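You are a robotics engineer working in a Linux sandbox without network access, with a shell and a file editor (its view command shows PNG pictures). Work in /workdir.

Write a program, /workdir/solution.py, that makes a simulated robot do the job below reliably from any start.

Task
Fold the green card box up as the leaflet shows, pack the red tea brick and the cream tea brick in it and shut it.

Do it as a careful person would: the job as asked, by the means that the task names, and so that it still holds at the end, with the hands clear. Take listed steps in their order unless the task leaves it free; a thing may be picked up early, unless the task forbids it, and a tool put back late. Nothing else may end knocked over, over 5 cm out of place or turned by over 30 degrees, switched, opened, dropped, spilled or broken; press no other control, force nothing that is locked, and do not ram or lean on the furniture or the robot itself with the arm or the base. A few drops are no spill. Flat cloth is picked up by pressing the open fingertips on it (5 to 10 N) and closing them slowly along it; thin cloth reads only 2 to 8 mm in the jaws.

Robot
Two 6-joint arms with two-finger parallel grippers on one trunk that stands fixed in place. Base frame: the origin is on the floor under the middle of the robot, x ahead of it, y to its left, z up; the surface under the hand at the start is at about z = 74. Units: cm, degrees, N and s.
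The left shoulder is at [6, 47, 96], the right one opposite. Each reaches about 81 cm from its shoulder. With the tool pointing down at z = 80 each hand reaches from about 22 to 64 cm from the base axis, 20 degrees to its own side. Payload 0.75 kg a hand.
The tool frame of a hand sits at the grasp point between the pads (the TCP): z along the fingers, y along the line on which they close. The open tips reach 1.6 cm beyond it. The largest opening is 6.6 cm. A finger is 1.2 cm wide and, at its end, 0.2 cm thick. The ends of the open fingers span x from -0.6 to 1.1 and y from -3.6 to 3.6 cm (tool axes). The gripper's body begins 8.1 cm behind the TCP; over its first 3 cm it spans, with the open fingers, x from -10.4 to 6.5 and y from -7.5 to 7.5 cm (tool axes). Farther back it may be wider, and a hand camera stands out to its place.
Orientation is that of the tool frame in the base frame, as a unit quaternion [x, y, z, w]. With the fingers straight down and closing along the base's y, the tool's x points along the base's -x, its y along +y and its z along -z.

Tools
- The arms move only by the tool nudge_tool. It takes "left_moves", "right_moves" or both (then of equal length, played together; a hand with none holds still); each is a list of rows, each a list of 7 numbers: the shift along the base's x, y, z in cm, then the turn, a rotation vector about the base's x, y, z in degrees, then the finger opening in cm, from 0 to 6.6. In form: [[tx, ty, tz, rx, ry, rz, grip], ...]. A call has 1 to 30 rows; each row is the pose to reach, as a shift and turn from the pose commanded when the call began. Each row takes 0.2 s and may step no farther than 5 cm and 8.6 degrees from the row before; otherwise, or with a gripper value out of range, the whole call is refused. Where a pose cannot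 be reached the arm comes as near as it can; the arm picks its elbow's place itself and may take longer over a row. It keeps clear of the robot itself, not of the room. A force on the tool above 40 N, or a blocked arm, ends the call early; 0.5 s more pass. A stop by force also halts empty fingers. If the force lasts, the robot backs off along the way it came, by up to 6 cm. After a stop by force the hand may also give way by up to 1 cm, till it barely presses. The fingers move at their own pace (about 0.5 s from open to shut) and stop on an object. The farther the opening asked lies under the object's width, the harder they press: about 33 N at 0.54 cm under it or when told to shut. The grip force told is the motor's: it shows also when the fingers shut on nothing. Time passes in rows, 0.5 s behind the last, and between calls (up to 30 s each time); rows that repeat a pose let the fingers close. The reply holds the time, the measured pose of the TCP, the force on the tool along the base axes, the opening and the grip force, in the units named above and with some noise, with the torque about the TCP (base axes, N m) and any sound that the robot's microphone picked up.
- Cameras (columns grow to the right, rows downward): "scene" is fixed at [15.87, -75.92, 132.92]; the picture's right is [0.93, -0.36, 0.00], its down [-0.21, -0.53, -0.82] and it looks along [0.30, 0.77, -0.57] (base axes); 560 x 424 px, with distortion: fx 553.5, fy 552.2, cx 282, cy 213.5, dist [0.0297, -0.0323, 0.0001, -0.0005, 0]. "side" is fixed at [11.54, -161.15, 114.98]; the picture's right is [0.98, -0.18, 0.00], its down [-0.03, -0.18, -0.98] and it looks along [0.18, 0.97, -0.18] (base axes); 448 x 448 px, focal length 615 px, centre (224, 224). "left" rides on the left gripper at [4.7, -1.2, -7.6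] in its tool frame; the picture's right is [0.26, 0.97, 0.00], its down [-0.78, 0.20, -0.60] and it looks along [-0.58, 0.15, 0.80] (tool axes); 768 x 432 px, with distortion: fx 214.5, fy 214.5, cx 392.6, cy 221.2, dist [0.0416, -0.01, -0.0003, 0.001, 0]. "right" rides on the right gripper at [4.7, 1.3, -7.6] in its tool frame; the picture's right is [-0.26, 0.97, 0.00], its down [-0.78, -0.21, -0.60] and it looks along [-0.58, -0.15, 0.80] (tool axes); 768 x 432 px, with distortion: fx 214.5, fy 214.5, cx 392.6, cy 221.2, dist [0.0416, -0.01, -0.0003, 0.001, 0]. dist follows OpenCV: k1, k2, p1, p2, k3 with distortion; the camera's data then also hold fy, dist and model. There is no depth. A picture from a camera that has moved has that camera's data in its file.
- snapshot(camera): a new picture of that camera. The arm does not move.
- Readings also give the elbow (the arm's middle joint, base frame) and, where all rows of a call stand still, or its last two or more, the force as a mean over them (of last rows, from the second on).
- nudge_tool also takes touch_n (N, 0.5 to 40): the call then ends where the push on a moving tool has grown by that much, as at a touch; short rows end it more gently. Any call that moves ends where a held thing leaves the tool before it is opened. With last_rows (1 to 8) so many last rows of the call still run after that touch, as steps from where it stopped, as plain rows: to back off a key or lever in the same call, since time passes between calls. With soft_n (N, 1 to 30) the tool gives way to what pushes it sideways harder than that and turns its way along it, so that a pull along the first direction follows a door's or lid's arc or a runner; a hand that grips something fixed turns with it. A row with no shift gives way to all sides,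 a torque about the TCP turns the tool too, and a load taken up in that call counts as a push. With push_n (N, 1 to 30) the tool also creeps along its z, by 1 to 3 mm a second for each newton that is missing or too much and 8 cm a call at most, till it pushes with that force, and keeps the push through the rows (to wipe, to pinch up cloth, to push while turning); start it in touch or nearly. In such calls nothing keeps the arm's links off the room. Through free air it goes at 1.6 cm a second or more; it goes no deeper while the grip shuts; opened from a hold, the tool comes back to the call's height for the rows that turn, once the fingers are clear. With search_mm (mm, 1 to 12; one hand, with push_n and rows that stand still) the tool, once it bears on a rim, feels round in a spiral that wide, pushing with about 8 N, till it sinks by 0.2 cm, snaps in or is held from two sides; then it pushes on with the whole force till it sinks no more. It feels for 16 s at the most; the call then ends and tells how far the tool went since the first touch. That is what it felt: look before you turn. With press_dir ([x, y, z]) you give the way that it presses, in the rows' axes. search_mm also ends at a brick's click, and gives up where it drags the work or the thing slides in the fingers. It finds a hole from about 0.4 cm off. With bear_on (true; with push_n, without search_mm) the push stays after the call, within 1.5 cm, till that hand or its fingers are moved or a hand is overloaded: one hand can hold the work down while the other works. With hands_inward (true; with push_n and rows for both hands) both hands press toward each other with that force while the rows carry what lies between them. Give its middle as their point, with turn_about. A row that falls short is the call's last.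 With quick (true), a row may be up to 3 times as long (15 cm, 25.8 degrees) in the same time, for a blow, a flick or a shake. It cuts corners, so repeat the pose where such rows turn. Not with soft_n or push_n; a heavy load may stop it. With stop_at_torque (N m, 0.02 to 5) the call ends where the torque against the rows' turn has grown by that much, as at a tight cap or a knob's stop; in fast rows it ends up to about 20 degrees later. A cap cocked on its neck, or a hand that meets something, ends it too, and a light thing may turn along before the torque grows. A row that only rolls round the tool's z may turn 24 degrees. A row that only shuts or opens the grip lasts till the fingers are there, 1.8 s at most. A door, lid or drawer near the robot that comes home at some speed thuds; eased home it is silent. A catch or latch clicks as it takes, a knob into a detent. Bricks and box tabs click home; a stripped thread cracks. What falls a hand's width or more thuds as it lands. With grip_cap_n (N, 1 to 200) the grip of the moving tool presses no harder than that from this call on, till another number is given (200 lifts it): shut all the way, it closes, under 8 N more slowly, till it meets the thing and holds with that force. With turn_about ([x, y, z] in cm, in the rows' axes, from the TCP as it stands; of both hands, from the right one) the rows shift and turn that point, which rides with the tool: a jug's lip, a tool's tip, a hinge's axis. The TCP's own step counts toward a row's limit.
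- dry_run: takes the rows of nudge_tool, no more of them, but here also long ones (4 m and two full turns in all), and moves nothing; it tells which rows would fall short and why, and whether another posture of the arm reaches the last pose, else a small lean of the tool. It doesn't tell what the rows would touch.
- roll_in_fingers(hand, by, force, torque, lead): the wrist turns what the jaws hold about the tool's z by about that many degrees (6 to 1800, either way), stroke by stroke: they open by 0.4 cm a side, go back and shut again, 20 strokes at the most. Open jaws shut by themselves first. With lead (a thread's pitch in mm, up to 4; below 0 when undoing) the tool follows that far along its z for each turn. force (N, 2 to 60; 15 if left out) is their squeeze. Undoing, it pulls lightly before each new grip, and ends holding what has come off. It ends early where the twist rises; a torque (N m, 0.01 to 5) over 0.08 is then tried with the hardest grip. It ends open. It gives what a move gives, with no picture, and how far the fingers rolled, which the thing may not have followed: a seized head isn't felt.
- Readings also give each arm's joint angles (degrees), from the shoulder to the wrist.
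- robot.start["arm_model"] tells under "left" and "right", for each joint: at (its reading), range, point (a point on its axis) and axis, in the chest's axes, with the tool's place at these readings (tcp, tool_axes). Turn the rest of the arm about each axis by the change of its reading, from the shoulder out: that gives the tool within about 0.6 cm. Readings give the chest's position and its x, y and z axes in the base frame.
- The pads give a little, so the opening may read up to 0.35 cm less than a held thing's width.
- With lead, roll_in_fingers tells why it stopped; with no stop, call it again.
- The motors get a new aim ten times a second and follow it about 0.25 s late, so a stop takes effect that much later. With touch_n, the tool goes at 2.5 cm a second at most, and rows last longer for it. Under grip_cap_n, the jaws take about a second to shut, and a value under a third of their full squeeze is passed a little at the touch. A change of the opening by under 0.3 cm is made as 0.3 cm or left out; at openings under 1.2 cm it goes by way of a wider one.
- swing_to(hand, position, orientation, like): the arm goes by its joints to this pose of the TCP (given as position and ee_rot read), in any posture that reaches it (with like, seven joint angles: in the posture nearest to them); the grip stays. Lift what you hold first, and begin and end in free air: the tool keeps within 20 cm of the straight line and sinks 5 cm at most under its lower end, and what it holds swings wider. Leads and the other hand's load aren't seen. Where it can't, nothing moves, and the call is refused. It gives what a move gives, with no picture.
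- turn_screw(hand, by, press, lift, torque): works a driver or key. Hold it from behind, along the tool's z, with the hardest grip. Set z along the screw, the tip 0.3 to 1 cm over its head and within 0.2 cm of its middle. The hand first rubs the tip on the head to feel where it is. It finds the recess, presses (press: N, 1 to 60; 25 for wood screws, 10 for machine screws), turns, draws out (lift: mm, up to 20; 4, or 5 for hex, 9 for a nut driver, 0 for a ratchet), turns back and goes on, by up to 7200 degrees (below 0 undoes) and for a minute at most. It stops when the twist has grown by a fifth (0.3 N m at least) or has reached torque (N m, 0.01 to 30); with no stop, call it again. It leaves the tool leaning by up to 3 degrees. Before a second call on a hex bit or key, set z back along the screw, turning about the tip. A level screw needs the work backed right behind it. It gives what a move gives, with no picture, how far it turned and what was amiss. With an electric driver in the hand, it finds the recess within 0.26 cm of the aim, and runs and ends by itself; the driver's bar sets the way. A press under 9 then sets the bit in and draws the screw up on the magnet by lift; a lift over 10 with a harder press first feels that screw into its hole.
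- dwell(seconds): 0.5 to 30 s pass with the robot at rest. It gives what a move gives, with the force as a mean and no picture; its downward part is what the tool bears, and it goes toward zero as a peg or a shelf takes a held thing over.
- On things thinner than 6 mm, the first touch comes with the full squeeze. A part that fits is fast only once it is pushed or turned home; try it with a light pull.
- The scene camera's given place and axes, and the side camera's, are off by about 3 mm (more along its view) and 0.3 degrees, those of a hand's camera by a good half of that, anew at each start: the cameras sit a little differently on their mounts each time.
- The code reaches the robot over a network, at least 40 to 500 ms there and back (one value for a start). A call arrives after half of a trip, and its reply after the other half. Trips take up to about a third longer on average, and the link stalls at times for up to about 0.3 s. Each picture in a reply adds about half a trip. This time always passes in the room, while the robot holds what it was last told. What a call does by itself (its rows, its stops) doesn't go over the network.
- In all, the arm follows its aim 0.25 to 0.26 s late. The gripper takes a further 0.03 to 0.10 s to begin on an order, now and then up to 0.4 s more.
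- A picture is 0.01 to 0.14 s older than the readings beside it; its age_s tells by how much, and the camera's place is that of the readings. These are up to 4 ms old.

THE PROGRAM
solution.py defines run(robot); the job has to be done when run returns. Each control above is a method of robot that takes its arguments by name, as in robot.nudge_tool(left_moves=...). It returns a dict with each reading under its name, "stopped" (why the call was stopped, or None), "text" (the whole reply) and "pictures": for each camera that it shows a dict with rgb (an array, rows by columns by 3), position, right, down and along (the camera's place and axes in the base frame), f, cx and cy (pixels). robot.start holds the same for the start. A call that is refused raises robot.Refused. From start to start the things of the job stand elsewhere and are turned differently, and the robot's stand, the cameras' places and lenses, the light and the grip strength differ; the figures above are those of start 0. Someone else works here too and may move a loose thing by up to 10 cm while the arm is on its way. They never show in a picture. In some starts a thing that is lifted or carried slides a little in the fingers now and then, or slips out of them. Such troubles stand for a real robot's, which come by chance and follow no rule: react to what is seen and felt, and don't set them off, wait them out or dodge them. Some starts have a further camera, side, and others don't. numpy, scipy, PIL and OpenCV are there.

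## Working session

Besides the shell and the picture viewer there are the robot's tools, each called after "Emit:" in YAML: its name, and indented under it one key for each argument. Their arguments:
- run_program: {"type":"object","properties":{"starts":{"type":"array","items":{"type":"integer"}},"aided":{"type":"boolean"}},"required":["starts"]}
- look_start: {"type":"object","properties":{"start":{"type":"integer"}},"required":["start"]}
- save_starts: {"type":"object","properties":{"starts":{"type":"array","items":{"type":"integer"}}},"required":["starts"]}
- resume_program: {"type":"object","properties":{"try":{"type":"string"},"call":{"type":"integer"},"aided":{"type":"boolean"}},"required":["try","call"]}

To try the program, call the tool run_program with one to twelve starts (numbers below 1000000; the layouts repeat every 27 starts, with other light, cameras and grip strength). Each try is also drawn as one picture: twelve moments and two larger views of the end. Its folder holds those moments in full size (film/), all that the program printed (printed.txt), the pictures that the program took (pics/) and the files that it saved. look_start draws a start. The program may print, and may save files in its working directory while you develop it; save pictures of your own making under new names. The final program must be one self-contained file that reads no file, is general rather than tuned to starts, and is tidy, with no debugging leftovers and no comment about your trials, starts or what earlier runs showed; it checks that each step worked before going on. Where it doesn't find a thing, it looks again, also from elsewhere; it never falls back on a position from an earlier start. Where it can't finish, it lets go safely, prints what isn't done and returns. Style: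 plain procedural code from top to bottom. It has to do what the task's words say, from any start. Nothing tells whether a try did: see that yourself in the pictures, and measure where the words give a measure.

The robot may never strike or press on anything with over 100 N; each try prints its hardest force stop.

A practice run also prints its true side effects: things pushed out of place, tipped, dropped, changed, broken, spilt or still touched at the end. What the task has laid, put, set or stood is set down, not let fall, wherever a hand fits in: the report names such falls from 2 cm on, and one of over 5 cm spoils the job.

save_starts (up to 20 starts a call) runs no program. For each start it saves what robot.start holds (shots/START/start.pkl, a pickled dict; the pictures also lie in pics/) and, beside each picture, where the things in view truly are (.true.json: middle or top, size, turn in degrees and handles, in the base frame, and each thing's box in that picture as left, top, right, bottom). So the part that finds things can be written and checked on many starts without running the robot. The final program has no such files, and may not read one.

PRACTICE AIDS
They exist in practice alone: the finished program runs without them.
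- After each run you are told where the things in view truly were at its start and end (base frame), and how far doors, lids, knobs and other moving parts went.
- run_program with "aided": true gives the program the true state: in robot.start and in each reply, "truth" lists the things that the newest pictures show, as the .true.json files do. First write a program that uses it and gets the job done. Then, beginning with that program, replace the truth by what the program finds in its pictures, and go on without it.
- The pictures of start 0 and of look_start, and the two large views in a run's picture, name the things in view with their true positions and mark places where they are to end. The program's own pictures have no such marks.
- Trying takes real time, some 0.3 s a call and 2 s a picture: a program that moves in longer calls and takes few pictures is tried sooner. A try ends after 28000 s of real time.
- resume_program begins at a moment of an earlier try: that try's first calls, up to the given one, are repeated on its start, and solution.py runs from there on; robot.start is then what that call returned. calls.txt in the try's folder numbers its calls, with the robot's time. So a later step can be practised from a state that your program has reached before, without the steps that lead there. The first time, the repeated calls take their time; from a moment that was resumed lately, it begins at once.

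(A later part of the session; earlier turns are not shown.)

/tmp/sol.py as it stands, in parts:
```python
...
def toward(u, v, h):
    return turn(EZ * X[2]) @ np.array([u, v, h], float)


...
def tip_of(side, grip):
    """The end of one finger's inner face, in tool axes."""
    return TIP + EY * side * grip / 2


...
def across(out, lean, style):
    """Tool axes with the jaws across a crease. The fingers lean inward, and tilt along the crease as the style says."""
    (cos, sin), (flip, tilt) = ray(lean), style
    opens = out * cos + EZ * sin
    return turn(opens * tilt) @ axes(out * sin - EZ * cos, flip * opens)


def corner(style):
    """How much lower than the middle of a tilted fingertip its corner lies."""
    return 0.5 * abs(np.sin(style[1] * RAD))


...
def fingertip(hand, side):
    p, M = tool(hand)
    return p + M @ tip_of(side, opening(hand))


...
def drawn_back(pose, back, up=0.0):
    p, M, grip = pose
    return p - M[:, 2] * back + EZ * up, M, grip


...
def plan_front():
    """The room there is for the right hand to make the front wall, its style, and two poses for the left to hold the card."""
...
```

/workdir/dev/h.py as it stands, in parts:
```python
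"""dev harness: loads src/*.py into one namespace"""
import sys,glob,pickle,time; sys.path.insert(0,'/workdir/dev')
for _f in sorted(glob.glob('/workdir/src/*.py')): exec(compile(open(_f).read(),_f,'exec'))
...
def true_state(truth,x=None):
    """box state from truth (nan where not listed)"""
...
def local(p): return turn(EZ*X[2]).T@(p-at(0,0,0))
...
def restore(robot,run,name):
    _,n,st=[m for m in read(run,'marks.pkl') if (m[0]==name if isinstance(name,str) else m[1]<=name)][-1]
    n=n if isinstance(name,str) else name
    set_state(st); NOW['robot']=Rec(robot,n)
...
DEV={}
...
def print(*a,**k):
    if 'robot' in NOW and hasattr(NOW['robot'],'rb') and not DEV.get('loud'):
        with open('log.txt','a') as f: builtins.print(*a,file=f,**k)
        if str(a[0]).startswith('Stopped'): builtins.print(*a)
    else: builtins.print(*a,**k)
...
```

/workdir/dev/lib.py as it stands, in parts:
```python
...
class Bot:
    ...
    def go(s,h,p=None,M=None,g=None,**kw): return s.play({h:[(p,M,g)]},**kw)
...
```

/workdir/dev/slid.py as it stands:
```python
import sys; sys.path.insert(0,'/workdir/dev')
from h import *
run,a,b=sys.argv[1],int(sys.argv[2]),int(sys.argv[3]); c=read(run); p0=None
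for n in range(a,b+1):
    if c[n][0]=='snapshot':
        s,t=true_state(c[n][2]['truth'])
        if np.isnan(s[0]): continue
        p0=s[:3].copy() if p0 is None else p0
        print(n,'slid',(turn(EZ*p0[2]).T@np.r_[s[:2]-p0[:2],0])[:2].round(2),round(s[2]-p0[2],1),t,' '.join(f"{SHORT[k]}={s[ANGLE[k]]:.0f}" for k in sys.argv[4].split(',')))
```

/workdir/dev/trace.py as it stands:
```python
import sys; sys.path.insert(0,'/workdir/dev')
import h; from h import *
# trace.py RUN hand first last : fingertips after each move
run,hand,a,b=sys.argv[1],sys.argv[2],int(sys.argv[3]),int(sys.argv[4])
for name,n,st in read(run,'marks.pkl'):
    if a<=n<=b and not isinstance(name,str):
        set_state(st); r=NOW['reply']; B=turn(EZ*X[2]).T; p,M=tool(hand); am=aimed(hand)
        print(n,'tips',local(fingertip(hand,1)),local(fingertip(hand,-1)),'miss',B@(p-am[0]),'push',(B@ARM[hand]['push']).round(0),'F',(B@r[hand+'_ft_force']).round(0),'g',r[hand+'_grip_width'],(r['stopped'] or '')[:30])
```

Emit:
run_program:
  starts: [30,33,39,44,28,43,46,52]
  aided: true

```text
start 30: the program ran to its end; ended at 1991 s after 843 calls; force stops 0; side effects: none; picture: runs/078_start30/film.png
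truly, at the start (base frame, cm): green card box middle [45.7, 4.0, 74.1], turned -22.0 degrees; tea brick middle [48.5, -24.6, 74.8], turned 149.0 degrees; green card box inside top [45.8, 4.1, 74.3], turned -22.0 degrees; tea brick middle [63.7, -20.3, 74.8], turned -175.0 degrees; green card box left side middle [36.7, 7.6, 74.1], turned to 0.0 degrees (shut 90.0, open 0.0); green card box left front ear middle [33.3, -0.8, 74.1], turned to -0.0 degrees (shut 90.0, open 0.0); green card box left back ear middle [40.1, 15.9, 74.1], turned to 0.0 degrees (shut 90.0, open 0.0); green card box inner wall middle [40.5, -8.7, 74.1], turned to 0.0 degrees (shut 90.0, open 0.0); green card box front wall middle [42.3, -4.3, 74.1], turned to -0.0 degrees (shut 90.0, open 0.0); green card box back wall middle [49.1, 12.3, 74.1], turned to -0.0 degrees (shut 90.0, open 0.0); green card box wall top middle [41.4, -6.6, 74.1], turned to -0.0 degrees (shut 90.0, open 0.0); green card box right front ear middle [51.2, -8.2, 74.1], turned to -0.0 degrees (shut 90.0, open 0.0); green card box left lid wing middle [44.3, 23.6, 74.1], turned to 0.0 degrees (shut 90.0, open 0.0); green card box lid middle [52.3, 20.1, 74.1], turned to 0.0 degrees (shut 90.0, open 0.0); green card box right side middle [54.7, 0.3, 74.1], turned to 0.0 degrees (shut 90.0, open 0.0); green card box right back ear middle [58.1, 8.5, 74.1], turned to 0.0 degrees (shut 90.0, open 0.0)
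truly, at the end (base frame, cm): green card box middle [44.0, 4.3, 74.1], turned 21.0 degrees; tea brick middle [42.3, 8.0, 75.1], turned -161.0 degrees; green card box inside top [44.0, 4.4, 74.3], turned 21.0 degrees; tea brick middle [44.6, 2.9, 75.1], turned -160.0 degrees; green card box lid flap middle [38.6, 18.8, 88.4], turned to 70.2 degrees (shut 90.0, open 0.0); green card box lid middle [39.3, 17.0, 81.5], turned to 37.6 degrees (shut 90.0, open 0.0); green card box left lid wing middle [33.1, 13.4, 82.5], turned to 94.6 degrees (shut 90.0, open 0.0); green card box right lid wing middle [46.5, 18.4, 82.5], turned to 86.9 degrees (shut 90.0, open 0.0); green card box back wall middle [41.0, 12.5, 75.0], turned to 24.6 degrees (shut 90.0, open 0.0); green card box left back ear middle [36.7, 8.6, 76.2], turned to 87.8 degrees (shut 90.0, open 0.0); green card box right back ear middle [48.5, 13.0, 77.2], turned to 89.7 degrees (shut 90.0, open 0.0); green card box left front ear middle [41.6, -3.7, 76.2], turned to 89.5 degrees (shut 90.0, open 0.0); green card box left side middle [36.8, 1.6, 76.2], turned to 88.9 degrees (shut 90.0, open 0.0); green card box wall top middle [46.4, -1.9, 78.3], turned to 83.8 degrees (shut 90.0, open 0.0); green card box right side middle [52.5, 7.4, 75.7], turned to 48.4 degrees (shut 90.0, open 0.0); green card box front wall middle [46.5, -2.2, 76.2], turned to 89.2 degrees (shut 90.0, open 0.0)
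truly, parts that move: green card box left side turns from 90 (shut) to 0 (open) degrees: 0 at the start, 0 to 137.6 on the way, 88.9 at the end; green card box left front ear turns from 90 (shut) to 0 (open) degrees: -0 at the start, -6.8 to 145.1 on the way, 89.5 at the end; green card box left back ear turns from 90 (shut) to 0 (open) degrees: 0 at the start, -6.8 to 147.3 on the way, 87.8 at the end; green card box inner wall turns from 90 (shut) to 0 (open) degrees: 0 at the start, 0 to 100.3 on the way, 95.1 at the end; green card box front wall turns from 90 (shut) to 0 (open) degrees: -0 at the start, -1.9 to 90.8 on the way, 89.2 at the end; green card box back wall turns from 90 (shut) to 0 (open) degrees: -0 at the start, -0.4 to 90.8 on the way, 24.6 at the end; green card box wall top turns from 90 (shut) to 0 (open) degrees: -0 at the start, -0.3 to 106.4 on the way, 83.8 at the end; green card box right front ear turns from 90 (shut) to 0 (open) degrees: -0 at the start, -0.3 to 160.1 on the way, 124.8 at the end
Stopped: the box is not to be seen. Not done: shut the lid.

start 33: the program ran to its end; ended at 1294 s after 648 calls; force stops 0; side effects: none; picture: runs/078_start33/film.png
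truly, at the start (base frame, cm): green card box middle [37.2, 11.6, 74.1], turned 43.0 degrees; tea brick middle [59.1, 7.7, 74.8], turned -122.0 degrees; green card box inside top [37.1, 11.7, 74.3], turned 43.0 degrees; tea brick middle [57.8, -11.5, 74.8], turned 39.0 degrees; green card box left front ear middle [36.2, -1.7, 74.1], turned to -0.0 degrees (shut 90.0, open 0.0); green card box left side middle [30.0, 5.0, 74.1], turned to 0.0 degrees (shut 90.0, open 0.0); green card box back wall middle [31.1, 18.2, 74.1], turned to -0.0 degrees (shut 90.0, open 0.0); green card box right back ear middle [38.3, 24.7, 74.1], turned to 0.0 degrees (shut 90.0, open 0.0); green card box wall top middle [44.9, 3.2, 74.1], turned to -0.0 degrees (shut 90.0, open 0.0); green card box right side middle [44.3, 18.1, 74.1], turned to 0.0 degrees (shut 90.0, open 0.0); green card box inner wall middle [46.5, 1.5, 74.1], turned to 0.0 degrees (shut 90.0, open 0.0); green card box front wall middle [43.3, 5.0, 74.1], turned to -0.0 degrees (shut 90.0, open 0.0); green card box lid middle [25.4, 24.4, 74.1], turned to 0.0 degrees (shut 90.0, open 0.0); green card box right lid wing middle [31.7, 30.5, 74.1], turned to 0.0 degrees (shut 90.0, open 0.0); green card box left back ear middle [24.0, 11.6, 74.1], turned to 0.0 degrees (shut 90.0, open 0.0); green card box right front ear middle [50.5, 11.4, 74.1], turned to -0.0 degrees (shut 90.0, open 0.0)
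truly, at the end (base frame, cm): green card box middle [43.7, 6.0, 74.1], turned 19.0 degrees; tea brick middle [42.6, 9.7, 75.1], turned -162.0 degrees; green card box inside top [43.6, 6.2, 74.3], turned 19.0 degrees; tea brick middle [44.2, 4.3, 75.1], turned 19.0 degrees; green card box left back ear middle [36.5, 10.5, 76.2], turned to 89.3 degrees (shut 90.0, open 0.0); green card box back wall middle [41.4, 12.7, 76.2], turned to 86.8 degrees (shut 90.0, open 0.0); green card box right back ear middle [46.6, 14.0, 76.2], turned to 89.3 degrees (shut 90.0, open 0.0); green card box lid middle [43.4, 6.7, 78.4], turned to 91.6 degrees (shut 90.0, open 0.0); box leaflet middle [57.1, 50.4, 87.3], turned -37.0 degrees; green card box left lid wing middle [36.9, 4.1, 76.9], turned to 95.1 degrees (shut 90.0, open 0.0); green card box left side middle [36.4, 3.5, 76.2], turned to 89.6 degrees (shut 90.0, open 0.0); green card box right lid wing middle [50.3, 8.7, 76.9], turned to 91.5 degrees (shut 90.0, open 0.0); green card box right side middle [50.9, 8.5, 76.2], turned to 89.6 degrees (shut 90.0, open 0.0); green card box left front ear middle [41.0, -1.9, 76.2], turned to 89.5 degrees (shut 90.0, open 0.0); green card box wall top middle [45.8, -0.2, 78.3], turned to 81.7 degrees (shut 90.0, open 0.0); green card box lid flap middle [45.5, 0.5, 77.0], turned to 87.4 degrees (shut 90.0, open 0.0)
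truly, parts that move: green card box left front ear turns from 90 (shut) to 0 (open) degrees: -0 at the start, -5.4 to 146.9 on the way, 89.5 at the end; green card box left side turns from 90 (shut) to 0 (open) degrees: 0 at the start, 0 to 136.9 on the way, 89.6 at the end; green card box back wall turns from 90 (shut) to 0 (open) degrees: -0 at the start, -0.7 to 90.9 on the way, 86.8 at the end; green card box right back ear turns from 90 (shut) to 0 (open) degrees: 0 at the start, -4 to 146.2 on the way, 89.3 at the end; green card box wall top turns from 90 (shut) to 0 (open) degrees: -0 at the start, -0.2 to 105.9 on the way, 81.7 at the end; green card box right side turns from 90 (shut) to 0 (open) degrees: 0 at the start, 0 to 136.2 on the way, 89.6 at the end; green card box inner wall turns from 90 (shut) to 0 (open) degrees: 0 at the start, 0 to 109.3 on the way, 97.2 at the end; green card box front wall turns from 90 (shut) to 0 (open) degrees: -0 at the start, -2.9 to 91.6 on the way, 89.3 at the end

start 39: the program ran to its end; ended at 1631 s after 802 calls; force stops 0; side effects: none; picture: runs/078_start39/film.png
truly, at the start (base frame, cm): green card box middle [31.3, 13.3, 74.1], turned 56.0 degrees; tea brick middle [51.8, -3.8, 74.8], turned 111.0 degrees; green card box inside top [31.2, 13.4, 74.3], turned 56.0 degrees; tea brick middle [55.3, 10.6, 74.8], turned -129.0 degrees; green card box left front ear middle [33.5, 0.1, 74.1], turned to -0.0 degrees (shut 90.0, open 0.0); green card box left side middle [25.9, 5.2, 74.1], turned to 0.0 degrees (shut 90.0, open 0.0); green card box inner wall middle [42.7, 5.6, 74.1], turned to 0.0 degrees (shut 90.0, open 0.0); green card box wall top middle [40.7, 6.9,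 74.1], turned to -0.0 degrees (shut 90.0, open 0.0); green card box front wall middle [38.8, 8.2, 74.1], turned to -0.0 degrees (shut 90.0, open 0.0); box leaflet middle [61.9, 37.9, 87.3], turned -62.0 degrees; green card box left back ear middle [18.5, 10.3, 74.1], turned to 0.0 degrees (shut 90.0, open 0.0); green card box right side middle [36.8, 21.3, 74.1], turned to 0.0 degrees (shut 90.0, open 0.0); green card box right back ear middle [29.4, 26.3, 74.1], turned to 0.0 degrees (shut 90.0, open 0.0); green card box right front ear middle [44.3, 16.2, 74.1], turned to -0.0 degrees (shut 90.0, open 0.0); green card box back wall middle [23.9, 18.3, 74.1], turned to -0.0 degrees (shut 90.0, open 0.0); green card box right lid wing middle [21.6, 30.4, 74.1], turned to 0.0 degrees (shut 90.0, open 0.0)
truly, at the end (base frame, cm): green card box middle [39.1, -9.9, 74.1], turned 47.0 degrees; tea brick middle [39.4, 10.1, 74.8], turned -161.0 degrees; green card box inside top [39.0, -9.8, 74.3], turned 47.0 degrees; tea brick middle [59.1, 13.2, 74.8], turned -145.0 degrees; green card box left side middle [33.9, -15.6, 76.2], turned to 88.7 degrees (shut 90.0, open 0.0); green card box left front ear middle [40.5, -18.2, 76.3], turned to 89.5 degrees (shut 90.0, open 0.0); green card box wall top middle [44.0, -14.4, 78.3], turned to 82.5 degrees (shut 90.0, open 0.0); green card box left lid wing middle [24.3, -5.9, 82.6], turned to 93.4 degrees (shut 90.0, open 0.0); green card box lid flap middle [25.5, 2.6, 87.4], turned to 64.7 degrees (shut 90.0, open 0.0); green card box right lid wing middle [33.9, 4.6, 82.6], turned to 92.2 degrees (shut 90.0, open 0.0); green card box inner wall middle [43.7, -14.2, 76.3], turned to 96.4 degrees (shut 90.0, open 0.0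); green card box front wall middle [44.2, -14.6, 76.2], turned to 89.3 degrees (shut 90.0, open 0.0); green card box left back ear middle [30.6, -9.4, 76.2], turned to 87.4 degrees (shut 90.0, open 0.0); box leaflet middle [61.9, 37.9, 87.3], turned -62.0 degrees; green card box right front ear middle [47.5, -10.6, 76.3], turned to 89.5 degrees (shut 90.0, open 0.0); green card box lid middle [28.4, -0.1, 81.3], turned to 6.4 degrees (shut 90.0, open 0.0)
truly, parts that move: green card box left front ear turns from 90 (shut) to 0 (open) degrees: -0 at the start, -10 to 145.9 on the way, 89.5 at the end; green card box left side turns from 90 (shut) to 0 (open) degrees: 0 at the start, 0 to 139.1 on the way, 88.7 at the end; green card box inner wall turns from 90 (shut) to 0 (open) degrees: 0 at the start, -1.9 to 107.7 on the way, 96.4 at the end; green card box wall top turns from 90 (shut) to 0 (open) degrees: -0 at the start, -1.3 to 111.2 on the way, 82.5 at the end; green card box front wall turns from 90 (shut) to 0 (open) degrees: -0 at the start, -1.2 to 92.9 on the way, 89.3 at the end; green card box left back ear turns from 90 (shut) to 0 (open) degrees: 0 at the start, -10 to 147.2 on the way, 87.4 at the end; green card box right side turns from 90 (shut) to 0 (open) degrees: 0 at the start, 0 to 137 on the way, 88.7 at the end; green card box right back ear turns from 90 (shut) to 0 (open) degrees: 0 at the start, -5.5 to 146.1 on the way, 86.8 at the end
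Stopped: the box is not to be seen. Not done: pack the red brick, pack the cream brick, shut the lid.

start 44: the program ran to its end; ended at 1518 s after 817 calls; force stops 0; side effects: none; picture: runs/078_start44/film.png
truly, at the start (base frame, cm): green card box middle [37.7, 22.0, 74.1], turned 174.0 degrees; tea brick middle [56.4, -13.1, 74.8], turned 75.0 degrees; green card box inside top [37.7, 21.8, 74.3], turned 174.0 degrees; tea brick middle [52.7, -0.5, 74.8], turned 59.0 degrees; green card box back wall middle [36.8, 13.1, 74.1], turned to -0.0 degrees (shut 90.0, open 0.0); green card box right side middle [28.0, 22.9, 74.1], turned to 0.0 degrees (shut 90.0, open 0.0); green card box right back ear middle [27.2, 14.1, 74.1], turned to 0.0 degrees (shut 90.0, open 0.0); green card box left side middle [47.4, 21.1, 74.1], turned to 0.0 degrees (shut 90.0, open 0.0); green card box front wall middle [38.6, 30.9, 74.1], turned to -0.0 degrees (shut 90.0, open 0.0); green card box left back ear middle [46.5, 12.2, 74.1], turned to 0.0 degrees (shut 90.0, open 0.0); green card box wall top middle [38.8, 33.3, 74.1], turned to -0.0 degrees (shut 90.0, open 0.0); green card box right front ear middle [28.9, 32.0, 74.1], turned to -0.0 degrees (shut 90.0, open 0.0); green card box lid middle [36.0, 4.7, 74.1], turned to 0.0 degrees (shut 90.0, open 0.0); green card box left front ear middle [48.2, 30.2, 74.1], turned to -0.0 degrees (shut 90.0, open 0.0); green card box inner wall middle [39.0, 35.7, 74.1], turned to 0.0 degrees (shut 90.0, open 0.0); green card box right lid wing middle [27.3, 5.2, 74.1], turned to 0.0 degrees (shut 90.0, open 0.0)
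truly, at the end (base frame, cm): green card box middle [45.1, 1.5, 74.1], turned 21.0 degrees; tea brick middle [44.0, 5.1, 75.1], turned 21.0 degrees; green card box inside top [45.1, 1.6, 74.3], turned 21.0 degrees; tea brick middle [45.3, -0.1, 75.1], turned 20.0 degrees; box leaflet middle [55.4, 44.2, 87.3], turned -47.0 degrees; green card box back wall middle [42.7, 8.0, 76.2], turned to 87.0 degrees (shut 90.0, open 0.0); green card box left back ear middle [37.8, 5.7, 76.2], turned to 89.3 degrees (shut 90.0, open 0.0); green card box left front ear middle [42.7, -6.5, 76.2], turned to 89.5 degrees (shut 90.0, open 0.0); green card box right back ear middle [47.8, 9.5, 76.2], turned to 89.3 degrees (shut 90.0, open 0.0); green card box wall top middle [47.5, -4.7, 78.3], turned to 82.9 degrees (shut 90.0, open 0.0); green card box left side middle [38.0, -1.3, 76.2], turned to 89.6 degrees (shut 90.0, open 0.0); green card box left lid wing middle [38.4, -0.6, 76.6], turned to 95.4 degrees (shut 90.0, open 0.0); green card box front wall middle [47.6, -5.0, 76.2], turned to 89.3 degrees (shut 90.0, open 0.0); green card box lid middle [44.9, 2.1, 78.1], turned to 94.4 degrees (shut 90.0, open 0.0); green card box inner wall middle [47.3, -4.4, 76.3], turned to 96.0 degrees (shut 90.0, open 0.0); green card box lid flap middle [47.2, -3.9, 76.3], turned to 85.1 degrees (shut 90.0, open 0.0)
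truly, parts that move: green card box back wall turns from 90 (shut) to 0 (open) degrees: -0 at the start, -1.1 to 90.8 on the way, 87 at the end; green card box right side turns from 90 (shut) to 0 (open) degrees: 0 at the start, 0 to 135.6 on the way, 89.6 at the end; green card box right back ear turns from 90 (shut) to 0 (open) degrees: 0 at the start, -2.7 to 147.3 on the way, 89.3 at the end; green card box left side turns from 90 (shut) to 0 (open) degrees: 0 at the start, 0 to 137.4 on the way, 89.6 at the end; green card box front wall turns from 90 (shut) to 0 (open) degrees: -0 at the start, -2 to 91.8 on the way, 89.3 at the end; green card box left back ear turns from 90 (shut) to 0 (open) degrees: 0 at the start, -6.4 to 147.1 on the way, 89.3 at the end; green card box wall top turns from 90 (shut) to 0 (open) degrees: -0 at the start, -0.3 to 107.7 on the way, 82.9 at the end; green card box right front ear turns from 90 (shut) to 0 (open) degrees: -0 at the start, -2.7 to 144.3 on the way, 89.5 at the end

start 28: the program ran to its end; ended at 1831 s after 934 calls; force stops 0; side effects: none; picture: runs/078_start28/film.png
truly, at the start (base frame, cm): green card box middle [44.8, 6.4, 74.1], turned 171.0 degrees; tea brick middle [36.7, -29.2, 74.8], turned 79.0 degrees; green card box inside top [44.8, 6.2, 74.3], turned 171.0 degrees; tea brick middle [58.9, -32.7, 74.8], turned 60.0 degrees; green card box lid flap middle [40.8, -18.7, 74.1], turned to 0.0 degrees (shut 90.0, open 0.0); green card box right side middle [35.2, 7.9, 74.1], turned to 0.0 degrees (shut 90.0, open 0.0); green card box right front ear middle [36.7, 17.0, 74.1], turned to -0.0 degrees (shut 90.0, open 0.0); green card box right back ear middle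 [33.9, -0.9, 74.1], turned to 0.0 degrees (shut 90.0, open 0.0); green card box left lid wing middle [50.6, -12.5, 74.1], turned to 0.0 degrees (shut 90.0, open 0.0); green card box lid middle [42.1, -10.8, 74.1], turned to 0.0 degrees (shut 90.0, open 0.0); green card box front wall middle [46.3, 15.2, 74.1], turned to -0.0 degrees (shut 90.0, open 0.0); green card box wall top middle [46.7, 17.6, 74.1], turned to -0.0 degrees (shut 90.0, open 0.0); green card box back wall middle [43.4, -2.5, 74.1], turned to -0.0 degrees (shut 90.0, open 0.0); green card box inner wall middle [47.0, 19.9, 74.1], turned to 0.0 degrees (shut 90.0, open 0.0); green card box right lid wing middle [33.4, -9.7, 74.1], turned to 0.0 degrees (shut 90.0, open 0.0); green card box left side middle [54.4, 4.8, 74.1], turned to 0.0 degrees (shut 90.0, open 0.0)
truly, at the end (base frame, cm): green card box middle [46.2, 2.8, 74.1], turned 22.0 degrees; tea brick middle [45.3, 6.1, 75.1], turned -162.0 degrees; green card box inside top [46.1, 3.0, 74.3], turned 22.0 degrees; tea brick middle [46.9, 1.3, 75.1], turned 22.0 degrees; green card box lid flap middle [44.4, 7.2, 90.5], turned to 50.4 degrees (shut 90.0, open 0.0); green card box lid middle [43.2, 10.0, 83.6], turned to 52.3 degrees (shut 90.0, open 0.0); green card box left lid wing middle [37.2, 5.9, 83.5], turned to 91.8 degrees (shut 90.0, open 0.0); green card box right lid wing middle [50.4, 11.4, 83.5], turned to 90.0 degrees (shut 90.0, open 0.0); green card box back wall middle [43.0, 10.4, 75.8], turned to 52.3 degrees (shut 90.0, open 0.0); green card box left back ear middle [38.7, 6.9, 76.2], turned to 87.7 degrees (shut 90.0, open 0.0); green card box right back ear middle [48.6, 11.0, 76.2], turned to 87.5 degrees (shut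 90.0, open 0.0); green card box left front ear middle [44.0, -5.2, 76.2], turned to 89.5 degrees (shut 90.0, open 0.0); green card box wall top middle [48.7, -3.3, 78.3], turned to 83.0 degrees (shut 90.0, open 0.0); green card box left side middle [39.1, -0.1, 76.2], turned to 89.2 degrees (shut 90.0, open 0.0); green card box front wall middle [48.8, -3.6, 76.2], turned to 89.3 degrees (shut 90.0, open 0.0); green card box inner wall middle [48.6, -2.9, 76.3], turned to 95.9 degrees (shut 90.0, open 0.0)
truly, parts that move: green card box lid flap turns from 90 (shut) to 0 (open) degrees: 0 at the start, 0 to 126.4 on the way, 50.4 at the end; green card box right side turns from 90 (shut) to 0 (open) degrees: 0 at the start, 0 to 136.9 on the way, 89 at the end; green card box right front ear turns from 90 (shut) to 0 (open) degrees: -0 at the start, -5.4 to 142 on the way, 89.5 at the end; green card box right back ear turns from 90 (shut) to 0 (open) degrees: 0 at the start, -5.4 to 146.9 on the way, 87.5 at the end; green card box left lid wing turns from 90 (shut) to 0 (open) degrees: 0 at the start, 0 to 159.2 on the way, 91.8 at the end; green card box lid turns from 90 (shut) to 0 (open) degrees: 0 at the start, -0.3 to 87.4 on the way, 52.3 at the end; green card box front wall turns from 90 (shut) to 0 (open) degrees: -0 at the start, -0.6 to 91.5 on the way, 89.3 at the end; green card box wall top turns from 90 (shut) to 0 (open) degrees: -0 at the start, -0.2 to 107.4 on the way, 83 at the end
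Stopped: the lid does not stay shut. Not done: shut the lid.

start 43: the program ran to its end; ended at 1314 s after 574 calls; force stops 0; side effects: none; picture: runs/078_start43/film.png
truly, at the start (base frame, cm): green card box middle [39.8, 9.2, 74.1], turned -157.0 degrees; tea brick middle [33.9, -22.6, 74.8], turned -88.0 degrees; green card box inside top [39.9, 9.1, 74.3], turned -157.0 degrees; tea brick middle [60.5, -26.6, 74.8], turned -47.0 degrees; green card box right side middle [30.9, 5.4, 74.1], turned to 0.0 degrees (shut 90.0, open 0.0); green card box right front ear middle [27.3, 13.8, 74.1], turned to -0.0 degrees (shut 90.0, open 0.0); green card box right back ear middle [34.4, -2.8, 74.1], turned to 0.0 degrees (shut 90.0, open 0.0); green card box front wall middle [36.3, 17.5, 74.1], turned to -0.0 degrees (shut 90.0, open 0.0); green card box back wall middle [43.4, 1.0, 74.1], turned to -0.0 degrees (shut 90.0, open 0.0); green card box wall top middle [35.3, 19.7, 74.1], turned to -0.0 degrees (shut 90.0, open 0.0); green card box right lid wing middle [38.8, -10.5, 74.1], turned to 0.0 degrees (shut 90.0, open 0.0); green card box inner wall middle [34.4, 21.8, 74.1], turned to 0.0 degrees (shut 90.0, open 0.0); green card box left side middle [48.8, 13.0, 74.1], turned to 0.0 degrees (shut 90.0, open 0.0); green card box lid middle [46.7, -6.8, 74.1], turned to 0.0 degrees (shut 90.0, open 0.0); green card box lid flap middle [49.9, -14.1, 74.1], turned to 0.0 degrees (shut 90.0, open 0.0); green card box left front ear middle [45.1, 21.4, 74.1], turned to -0.0 degrees (shut 90.0, open 0.0)
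truly, at the end (base frame, cm): green card box middle [39.8, 5.4, 74.2], turned 35.0 degrees; tea brick middle [33.8, -25.9, 74.8], turned -143.0 degrees; green card box inside top [39.7, 5.5, 74.3], turned 35.0 degrees; tea brick middle [60.5, -26.6, 74.8], turned -47.0 degrees; green card box lid flap middle [25.2, 26.2, 74.2], turned to 1.2 degrees (shut 90.0, open 0.0); green card box right lid wing middle [36.8, 24.9, 74.2], turned to 0.1 degrees (shut 90.0, open 0.0); green card box lid middle [29.8, 19.6, 74.2], turned to 0.0 degrees (shut 90.0, open 0.0); green card box right back ear middle [40.5, 14.1, 76.5], turned to 86.3 degrees (shut 90.0, open 0.0); green card box left lid wing middle [22.5, 14.8, 74.2], turned to 0.2 degrees (shut 90.0, open 0.0); green card box back wall middle [34.7, 12.7, 74.2], turned to -0.0 degrees (shut 90.0, open 0.0); green card box left back ear middle [31.4, 7.6, 76.5], turned to 86.4 degrees (shut 90.0, open 0.0); green card box right side middle [46.3, 9.9, 76.2], turned to 82.6 degrees (shut 90.0, open 0.0); green card box left front ear middle [39.3, -3.2, 76.5], turned to 86.7 degrees (shut 90.0, open 0.0); green card box left side middle [33.3, 0.8, 76.2], turned to 82.2 degrees (shut 90.0, open 0.0); green card box wall top middle [45.3, -2.4, 77.7], turned to 29.7 degrees (shut 90.0, open 0.0); green card box inner wall middle [44.2, -0.9, 78.7], turned to 78.9 degrees (shut 90.0, open 0.0)
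truly, parts that move: green card box right side turns from 90 (shut) to 0 (open) degrees: 0 at the start, 0 to 138.5 on the way, 82.6 at the end; green card box right front ear turns from 90 (shut) to 0 (open) degrees: -0 at the start, -8.8 to 144.3 on the way, 85.9 at the end; green card box right back ear turns from 90 (shut) to 0 (open) degrees: 0 at the start, -8.7 to 146.4 on the way, 86.3 at the end; green card box front wall turns from 90 (shut) to 0 (open) degrees: -0 at the start, -2.5 to 92.9 on the way, 51.6 at the end; green card box back wall turns from 90 (shut) to 0 (open) degrees: -0 at the start, -1.9 to 2.4 on the way, -0 at the end; green card box wall top turns from 90 (shut) to 0 (open) degrees: -0 at the start, -0.2 to 60 on the way, 29.7 at the end; green card box right lid wing turns from 90 (shut) to 0 (open) degrees: 0 at the start, 0 to 0.1 on the way, 0.1 at the end; green card box inner wall turns from 90 (shut) to 0 (open) degrees: 0 at the start, -0.9 to 134.2 on the way, 78.9 at the end
Stopped: the front wall is not locked. Not done: make the front wall, fold the wings and the flap, raise the back wall, pack the red brick, pack the cream brick, shut the lid.

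start 46: the program ran to its end; ended at 1009 s after 466 calls; force stops 0; side effects: none; picture: runs/078_start46/film.png
truly, at the start (base frame, cm): green card box middle [35.7, 18.2, 74.1], turned 71.0 degrees; tea brick middle [53.0, -0.8, 74.8], turned -149.0 degrees; green card box inside top [35.6, 18.3, 74.3], turned 71.0 degrees; tea brick middle [60.3, -17.8, 74.8], turned -140.0 degrees; green card box right back ear middle [30.4, 30.2, 74.1], turned to 0.0 degrees (shut 90.0, open 0.0); green card box right side middle [38.8, 27.4, 74.1], turned to 0.0 degrees (shut 90.0, open 0.0); green card box back wall middle [27.2, 21.1, 74.1], turned to -0.0 degrees (shut 90.0, open 0.0); green card box right lid wing middle [21.8, 32.1, 74.1], turned to 0.0 degrees (shut 90.0, open 0.0); green card box lid middle [19.2, 23.8, 74.1], turned to 0.0 degrees (shut 90.0, open 0.0); green card box right front ear middle [47.5, 24.5, 74.1], turned to -0.0 degrees (shut 90.0, open 0.0); green card box front wall middle [44.2, 15.3, 74.1], turned to -0.0 degrees (shut 90.0, open 0.0); green card box left back ear middle [24.2, 11.9, 74.1], turned to 0.0 degrees (shut 90.0, open 0.0); green card box left side middle [32.6, 9.0, 74.1], turned to 0.0 degrees (shut 90.0, open 0.0); green card box wall top middle [46.5, 14.6, 74.1], turned to -0.0 degrees (shut 90.0, open 0.0); green card box left lid wing middle [16.2, 15.6, 74.1], turned to 0.0 degrees (shut 90.0, open 0.0); green card box inner wall middle [48.7, 13.8, 74.1], turned to 0.0 degrees (shut 90.0, open 0.0)
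truly, at the end (base frame, cm): green card box middle [39.7, 5.7, 74.2], turned 37.0 degrees; tea brick middle [53.1, -12.6, 74.8], turned -143.0 degrees; green card box inside top [39.6, 5.8, 74.3], turned 37.0 degrees; tea brick middle [60.3, -17.8, 74.8], turned -140.0 degrees; green card box lid flap middle [24.3, 25.9, 74.2], turned to 0.0 degrees (shut 90.0, open 0.0); green card box right lid wing middle [36.0, 25.0, 74.2], turned to 0.1 degrees (shut 90.0, open 0.0); green card box lid middle [29.2, 19.6, 74.2], turned to -0.0 degrees (shut 90.0, open 0.0); green card box right back ear middle [40.2, 14.5, 76.6], turned to 86.5 degrees (shut 90.0, open 0.0); green card box left lid wing middle [22.0, 14.5, 74.2], turned to 0.1 degrees (shut 90.0, open 0.0); green card box back wall middle [34.3, 12.8, 74.2], turned to 0.0 degrees (shut 90.0, open 0.0); green card box left back ear middle [31.2, 7.6, 76.4], turned to 87.3 degrees (shut 90.0, open 0.0); green card box right side middle [46.1, 10.5, 76.2], turned to 78.5 degrees (shut 90.0, open 0.0); box leaflet middle [63.6, 38.9, 87.3], turned -59.0 degrees; green card box left front ear middle [39.5, -2.9, 76.5], turned to 86.7 degrees (shut 90.0, open 0.0); green card box left side middle [33.4, 0.9, 76.2], turned to 83.6 degrees (shut 90.0, open 0.0); green card box right front ear middle [48.2, 3.6, 76.7], turned to 85.5 degrees (shut 90.0, open 0.0)
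truly, parts that move: green card box right back ear turns from 90 (shut) to 0 (open) degrees: 0 at the start, -2.1 to 146.9 on the way, 86.5 at the end; green card box right side turns from 90 (shut) to 0 (open) degrees: 0 at the start, 0 to 135.3 on the way, 78.5 at the end; green card box back wall turns from 90 (shut) to 0 (open) degrees: -0 at the start, -0.4 to 0.5 on the way, 0 at the end; green card box right lid wing turns from 90 (shut) to 0 (open) degrees: 0 at the start, 0 to 0.1 on the way, 0.1 at the end; green card box lid turns from 90 (shut) to 0 (open) degrees: 0 at the start, -0.1 to 0.2 on the way, -0 at the end; green card box right front ear turns from 90 (shut) to 0 (open) degrees: -0 at the start, -2.1 to 143.9 on the way, 85.5 at the end; green card box front wall turns from 90 (shut) to 0 (open) degrees: -0 at the start, -1.5 to 9.8 on the way, 0 at the end; green card box left back ear turns from 90 (shut) to 0 (open) degrees: 0 at the start, -10.7 to 146.6 on the way, 87.3 at the end
Stopped: the top of the front wall is not creased. Not done: make the front wall, fold the wings and the flap, raise the back wall, pack the red brick, pack the cream brick, shut the lid.

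start 52: the program ran to its end; ended at 1511 s after 849 calls; force stops 0; side effects: none; picture: runs/078_start52/film.png
truly, at the start (base frame, cm): green card box middle [38.5, -2.9, 74.1], turned -29.0 degrees; tea brick middle [32.3, -22.6, 74.8], turned -22.0 degrees; green card box inside top [38.5, -2.8, 74.3], turned -29.0 degrees; tea brick middle [55.4, -33.1, 74.8], turned 53.0 degrees; green card box left back ear middle [34.4, 9.6, 74.1], turned to 0.0 degrees (shut 90.0, open 0.0); green card box left side middle [30.0, 1.9, 74.1], turned to 0.0 degrees (shut 90.0, open 0.0); green card box back wall middle [42.9, 4.9, 74.1], turned to -0.0 degrees (shut 90.0, open 0.0); green card box left lid wing middle [39.5, 16.8, 74.1], turned to 0.0 degrees (shut 90.0, open 0.0); green card box lid middle [47.0, 12.3, 74.1], turned to 0.0 degrees (shut 90.0, open 0.0); green card box left front ear middle [25.5, -6.1, 74.1], turned to -0.0 degrees (shut 90.0, open 0.0); green card box front wall middle [34.0, -10.7, 74.1], turned to -0.0 degrees (shut 90.0, open 0.0); green card box right back ear middle [51.3, 0.1, 74.1], turned to 0.0 degrees (shut 90.0, open 0.0); green card box right side middle [46.9, -7.7, 74.1], turned to 0.0 degrees (shut 90.0, open 0.0); green card box wall top middle [32.9, -12.8, 74.1], turned to -0.0 degrees (shut 90.0, open 0.0); green card box right lid wing middle [54.7, 8.2, 74.1], turned to 0.0 degrees (shut 90.0, open 0.0); green card box inner wall middle [31.7, -14.9, 74.1], turned to 0.0 degrees (shut 90.0, open 0.0)
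truly, at the end (base frame, cm): green card box middle [44.4, 3.5, 74.1], turned 15.0 degrees; tea brick middle [43.1, 7.3, 75.1], turned -165.0 degrees; green card box inside top [44.3, 3.7, 74.3], turned 15.0 degrees; tea brick middle [44.7, 1.9, 75.1], turned -166.0 degrees; green card box left back ear middle [37.6, 8.5, 76.2], turned to 89.3 degrees (shut 90.0, open 0.0); green card box back wall middle [42.6, 10.3, 76.2], turned to 86.9 degrees (shut 90.0, open 0.0); green card box right back ear middle [47.9, 11.3, 76.2], turned to 89.3 degrees (shut 90.0, open 0.0); green card box lid middle [44.2, 4.2, 78.2], turned to 93.3 degrees (shut 90.0, open 0.0); green card box left front ear middle [41.1, -4.1, 76.2], turned to 89.5 degrees (shut 90.0, open 0.0); green card box left lid wing middle [37.4, 2.2, 76.7], turned to 92.7 degrees (shut 90.0, open 0.0); green card box left side middle [37.0, 1.6, 76.2], turned to 89.6 degrees (shut 90.0, open 0.0); green card box wall top middle [46.1, -2.9, 78.3], turned to 82.6 degrees (shut 90.0, open 0.0); green card box front wall middle [46.2, -3.2, 76.2], turned to 89.3 degrees (shut 90.0, open 0.0); green card box inner wall middle [46.0, -2.5, 76.3], turned to 96.3 degrees (shut 90.0, open 0.0); green card box lid flap middle [45.9, -2.1, 76.6], turned to 86.0 degrees (shut 90.0, open 0.0); green card box right lid wing middle [51.3, 5.8, 76.7], turned to 87.3 degrees (shut 90.0, open 0.0)
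truly, parts that move: green card box left back ear turns from 90 (shut) to 0 (open) degrees: 0 at the start, -2 to 146.7 on the way, 89.3 at the end; green card box left side turns from 90 (shut) to 0 (open) degrees: 0 at the start, 0 to 135.3 on the way, 89.6 at the end; green card box back wall turns from 90 (shut) to 0 (open) degrees: -0 at the start, -1.2 to 90.7 on the way, 86.9 at the end; green card box left lid wing turns from 90 (shut) to 0 (open) degrees: 0 at the start, 0 to 157 on the way, 92.7 at the end; green card box lid turns from 90 (shut) to 0 (open) degrees: 0 at the start, -0.7 to 94.5 on the way, 93.3 at the end; green card box left front ear turns from 90 (shut) to 0 (open) degrees: -0 at the start, -2 to 143.5 on the way, 89.5 at the end; green card box front wall turns from 90 (shut) to 0 (open) degrees: -0 at the start, -2.3 to 93.7 on the way, 89.3 at the end; green card box right back ear turns from 90 (shut) to 0 (open) degrees: 0 at the start, -1.1 to 146.9 on the way, 89.3 at the end
```

```bash
cd /workdir; grep -h "prise.*rest -\?[0-3] " runs/078_start*/log.txt | awk '{print $3,$NF}' | tr '\n' ';'; echo; for s in 30 33 39 44 28 43 46 52; do echo "$s: $(grep -h ' lift is' runs/078_start$s/log.txt | awk '{print $NF}' | tr '\n' ' ') | $(grep -h 'hem (6' runs/078_start$s/log.txt | awk '{print $NF}' | tr '\n' ' ')| $(grep -h 'roll 172' runs/078_start$s/log.txt | awk '{print $NF}' | tr '\n' ' ')"; done; sed -n '/make the front/,$p' runs/078_start43/log.txt | cut -c1-120 | head -60
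```

```text
side+ 45;side- 6;wing+ 4;wing+ 51;wing- 46;flap 47;side- 12;side+ 44;wing+ 24;wing- 19;flap 51;side+ 50;side- 56;wing+ 57;wing- 52;flap 59;side+ 44;side- 21;wing+ 46;wing- 0;flap 53;side+ 56;side- 50;side+ 53;side- 1;side- 49;wing+ 51;wing- 58;flap 55;side+ 53;side- 0;side- 17;side+ 14;side- 13;wing+ 0;wing+ 0;wing+ 1;wing+ 4;wing+ 56;wing- 2;wing- 63;flap 46;
30: 62/8/7  | 9/106/8 | 88/98/59 
33: 59/9/8  | 7/106/10 | 88/98/60 
39: 0/-0/-0 0/-0/-0 0/-0/0 -0/0/0 0/-0/-0 9/-1/-1 61/8/6  | 93/27/8 89/41/1 9/111/4 | 88/97/60 
44: 0/-0/-0 0/-0/-0 -0/0/0 0/-0/-0 -0/0/0 0/-0/0 -0/0/1 57/10/8  | 8/108/7 | 88/97/61 
28: 0/-0/-0 -0/0/0 61/8/7  | 11/107/6 | 88/98/59 
43: 60/9/7  | 92/22/9 | 58/22/4 63/21/20 18/32/122 5 
46: 0/-0/-0 -0/0/0 0/-0/0 0/-0/0 0/-0/-0 0/-0/0 -0/0/0 0/-0/0 0/0/0 0/0/1  | | 
52: 60/8/7  | 94/21/9 10/106/6 | 89/72/101 
== mark make the front wall call 228
slide [ 39.83  12.78 -48.42] -> [ 40.   5. -55.] left side- (-1, 0)
#232 l 194/218
#239 l 201/223 d(0.1,-0.2,-0.6) at(40.1,5.0,-55) be-=87
#242 l 70/72
#246 r 86/102
#256 lift is 60/9/7
#260 r 97/122 front=27
#264 l 162/192 d(0.2,-0.4,-0.6)
#268 r 76/132 d(-0.0,-0.5,-1.0) s+=82
#277 hem (40, 58, 11) g 0.2 is 91/10/6
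#279 hem (6, 106, 10) g 0.21 is 92/22/9
#281 hem (8, 60, 5) g 0.2 is 26/35/11
#286 r 89/132 unk top front=39[13] top=19[54] inner=2
#288 r 135/226 unmet fe+ unk top d(0.2,-0.5,-0.7) front=39[16] top=19[49]
#290 r 100/168 unk top s+=81
#293 r MISS 134/283 unk top
#296 r MISS 72/186 unk top
#299 r 176/254 front=39[20] top=19[45]
#302 l 76/77
#307 r 84/147
#313 raised is 90/19/2
#317 roll 95 tip [ 4.12 -0.06  4.1 ] is 68/46/14
#323 roll 130 tip [ 4.13 -0.99  1.13] is 51/21/2
#326 roll 172 tip [ 5.67 -0.47  1.  ] is 58/22/4
#329 squeeze 16 g 0.26 clicks 0 is 82/11/-1
JAM 329 the front wall is not locked the double wall is not between the fingers
#335 l MISS 51/175 unk front,top,inner d(2.6,-2.7,1.1) front=51[60] inner=2[40]
#337 l MISS 56/308 unk front,top,inner
#340 l MISS 88/218 unk front,top,inner
#343 l MISS 42/343 unk front,top,inner
#346 l 186/219 unk inner d(-0.0,-0.3,-0.4) at(37.8,7.2,-55) front=51[46] top=18[42] inner=2[-17]
#348 l 64/64 unk top,inner
#350 l 140/174 unk inner
#352 l 200/239
#358 r 85/141 top=18[39]
#365 raised is 91/18/2
#369 roll 95 tip [3.02 0.12 5.76] is 91/31/8
#376 roll 130 tip [ 3.85 -1.02  1.11] is 43/21/20
#379 roll 172 tip [ 5.58 -0.34  1.03] is 63/21/20
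#382 squeeze 16 g 0.23 clicks 0 is 84/4/6
JAM 382 the front wall is not locked the double wall is not between the fingers
#388 l MISS 86/170 unk front,inner d(1.1,-2.8,1.4) front=52[60] top=15[39] inner=16[40] s-=78[81]
#390 l MISS 94/209 unk front,inner
#393 l MISS 123/233 unk front,inner
#396 l 100/148 unmet be- unk inner d(1.3,-2.5,-0.2) front=52[75]
#399 l MISS 119/249 unk inner,s-,be-
#401 l 34/61 unmet be- unk inner,be-
#403 l MISS 44/285 unk inner,s-,be-
#405 l MISS 57/244 unk inner,s-,be-
#408 l 195/231 unmet top unk inner d(0.1,-0.4,-0.5) at(36.9,9.5,-57) inner=16[59]
#411 l MISS 51/170 unk front,top,inner
#414 l 146/236 unmet top,inner unk front,top,inner front=52[61] top=15[32]
#419 r 122/220 unmet inner unk inner front=52 top=15[40] inner=16[5]
#421 r 152/202 unk top,inner front=52[47] top=15[36] inner=16[-0]
#423 r 104/167 unk top,inner top=15[34]
#426 r 145/214 front=52 top=15[23] inner=16[10]
#433 raised is 92/15/16
#437 roll 95 tip [2.69 0.08 6.26] is 93/17/39
#444 roll 130 tip [ 4.38 -0.48  1.46] is 18/37/111 tilt 6
```

```bash
cd /workdir; sed -n '/make the front/,$p' runs/078_start46/log.txt | cut -c1-120 | head -14; python3 dev/slid.py 78_46 262 340 front; n=$(grep ' lift is' runs/078_start46/log.txt | head -1 | cut -d' ' -f1 | tr -d '#'); python3 dev/trace.py 78_46 right $((n-11)) $n | cut -c1-150;  python3 dev/trace.py 78_46 left $((n-14)) $n | cut -c1-150 | uniq -f1
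```

```text
== mark make the front wall call 262
slide [ 40.73  13.73 -48.3 ] -> [ 40.   5. -55.] left side- (-1, 0)
#266 l 196/232 d(0.5,0.1,0.4)
#274 l 216/236 at(40.1,5.0,-55) be-=87
#277 l 79/80
#281 r 94/98 d(0.4,0.3,0.3)
#291 lift is 0/-0/-0
#295 r 111/124
#300 r 97/102
#310 lift is -0/0/0
#314 r 112/125 at(39.8,5.7,-54)
#319 r 95/100
#329 lift is 0/-0/0
#333 r 115/124
262 slid [0. 0.] 0.0 (0, 74.2) front=0
266 slid [ 0.01 -0.01] -0.1 (0, 74.2) front=0
274 slid [ 5.64 -6.16] -6.9 (0, 74.2) front=0
277 slid [ 5.64 -6.16] -6.9 (0, 74.2) front=0
281 slid [ 5.62 -6.16] -7.0 (0, 74.1) front=0
291 slid [ 5.42 -6.05] -6.3 (0, 74.1) front=0
295 slid [ 5.44 -6.03] -6.4 (0, 74.2) front=0
300 slid [ 5.44 -6.03] -6.4 (0, 74.1) front=0
310 slid [ 5.35 -5.98] -6.3 (0, 74.1) front=-0
314 slid [ 5.36 -5.97] -6.4 (0, 74.2) front=0
319 slid [ 5.38 -5.98] -6.3 (0, 74.1) front=0
329 slid [ 5.3  -5.91] -6.0 (0, 74.1) front=0
333 slid [ 5.37 -5.92] -6.1 (0, 74.2) front=0
338 slid [ 5.4  -5.92] -5.8 (0, 74.1) front=0
280 tips [12.22 -0.22  7.17] [17.01 -0.23  5.9 ] miss [ 0.37 -0.22 -0.26] push [0. 0. 0.] F [-0. -7.  1.] g 4.96 
282 tips [11.94 -0.07  2.11] [16.74 -0.11  0.84] miss [ 0.1  -0.08 -0.12] push [0. 0. 0.] F [-0.  1.  1.] g 4.96 
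283 tips [12.06  0.16  2.14] [16.85  0.16  0.85] miss [ 0.22  0.16 -0.11] push [0. 0. 0.] F [-0.  2.  0.] g 4.96 
284 tips [11.84 -0.18  2.32] [16.63 -0.15  1.02] miss [ 0.01 -0.16  0.07] push [0. 0. 0.] F [-0.  1.  2.] g 4.96 
285 tips [11.49 -0.04  2.03] [16.28 -0.02  0.75] miss [-0.35 -0.01 -0.21] push [0. 0. 0.] F [ 1. -2.  1.] g 4.96 
286 tips [11.54 -0.18  1.45] [16.3  -0.19  0.19] miss [-0.32 -0.16  0.02] push [ 0.  0. -6.] F [ 2. -5. 16.] g 4.93 
287 tips [10.86 -0.04  1.49] [15.78 -0.12  0.15] miss [-0.01 -0.06  0.02] push [-13.   0.  -6.] F [ 12. -10.  11.] g 5.1 
288 tips [10.75 -0.07  1.7 ] [15.67 -0.13  0.37] miss [-0.11 -0.08 -0.23] push [-11.  -0.   1.] F [ 9. -2. -3.] g 5.1 
289 tips [ 7.57 -0.41  4.5 ] [12.34 -0.24  3.14] miss [-2.91 -0.31  0.28] push [-10.   0.   1.] F [-1.  1. -3.] g 4.96 
290 tips [ 4.33 -0.28  8.01] [ 9.12 -0.21  6.71] miss [-1.36 -0.23 -0.18] push [-3.  0.  0.] F [ 1. -3. -1.] g 4.96 
278 tips [-3.07  4.08  1.05] [-3.07  4.08  1.05] miss [-0.06  0.07  0.19] push [0. 0. 0.] F [-4.  0.  2.] g 0.0 
279 tips [-3.32  3.92  0.33] [-3.32  3.92  0.33] miss [-0.32 -0.08 -0.03] push [  0.   0. -18.] F [ 4.  2. 17.] g 0.0 
280 tips [-3.32  3.91  0.33] [-3.32  3.91  0.33] miss [-0.32 -0.09 -0.03] push [  0.   0. -18.] F [ 4.  1. 17.] g 0.0 
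282 tips [-3.04  3.82  0.32] [-3.04  3.82  0.32] miss [-0.32 -0.09 -0.03] push [  0.   0. -18.] F [ 4.  0. 18.] g 0.0 
283 tips [-3.05  3.82  0.32] [-3.05  3.82  0.32] miss [-0.34 -0.1  -0.03] push [  0.   0. -18.] F [ 4.  1. 16.] g 0.0 
284 tips [-3.05  3.83  0.33] [-3.05  3.83  0.33] miss [-0.34 -0.09 -0.03] push [  0.   0. -18.] F [ 4.  1. 15.] g 0.0 
286 tips [-3.04  3.85  0.32] [-3.04  3.85  0.32] miss [-0.33 -0.07 -0.04] push [  0.   0. -18.] F [ 4.  2. 15.] g 0.0 
287 tips [-3.08  3.84  0.32] [-3.08  3.84  0.32] miss [-0.37 -0.07 -0.03] push [  0.   0. -18.] F [ 3.  1. 16.] g 0.0 
288 tips [-3.16  3.85  0.32] [-3.16  3.85  0.32] miss [-0.44 -0.07 -0.03] push [  0.   0. -18.] F [ 0.  2. 19.] g 0.0 
289 tips [-3.3   3.9   0.33] [-3.3   3.9   0.33] miss [-0.57 -0.01 -0.02] push [  0.   0. -18.] F [ 1.  0. 16.] g 0.0 
290 tips [-3.3   3.9   0.33] [-3.3   3.9   0.33] miss [-0.57 -0.01 -0.02] push [  0.   0. -18.] F [-0.  0. 19.] g 0.0 
```

```bash
cd /workdir; cat > solution.py <<'E'
import sys; sys.path.insert(0,'/workdir/dev')
import h
from h import *
def edge(style,angle,back,lean,grip):
    M = across(toward(1, 0, 0), lean, style)
    cos, sin = ray(angle) * (8.83 + back)
    return at(6.92 + cos, 0, sin + corner(style)) - M @ tip_of(style[0], grip), M, grip
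def height():
    t=true_state(NOW['robot'].snapshot(camera='right')['truth'])[0]; a=np.radians(np.cumsum([t[ANGLE[n]] for n in WALL]))
    return np.sin(a)@[4.1,0.68,4.05]
def run(robot):
    restore(robot,'78_46',281); h.DEV['loud']=1; hand='right'; style=plan_front()[1]; print(style, X[OFFSET['right']])
    for F,lean,down,up in ((11,-15,6,1),(7,-15,6,1),(11,-25,6,1),(7,-25,6,1),(7,-32,6,1),(11,-32,6,1),(7,-8,8,1),(14,-15,8,0)):
      try:
        g=5 if lean>-20 else 3
        E=lambda a,b=0: edge(style,a,b,lean,g)
        go(hand,*drawn_back(E(0,0.9),0,3),push=(0,0,0)); go(hand,*drawn_back(E(0,0.9),0,0.8)); ARM[hand]['spot']=tip_of(style[0],g)
        go(hand,*E(0,0.9),push=-EZ*down); t0=local(fingertip(hand,style[0]))
        go(hand,*E(0),push=toward(-F-2,0,-down)); t1=local(fingertip(hand,style[0])); out=f'F{F} lean{lean} down{down}: table {t0[2]:.2f} in {t1[0]:.2f} {t1[2]-t0[2]:.2f} card {height():.2f} |'
        for a in (2,4,6,9,13):
            go(hand,*E(a),push=toward(-F,0,up),rest=0); t=local(fingertip(hand,style[0])); out+=f' ({t[0]:.1f},{t[1]:.1f}) {t[2]-t0[2]:.2f}/{height():.2f}'
            if t[0]<14.5: break
        print(out)
        go(hand,*E(12,1.5),push=(0,0,0))
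      except Jam as j: print('jam',j)
E
```

```text
(no output)
```

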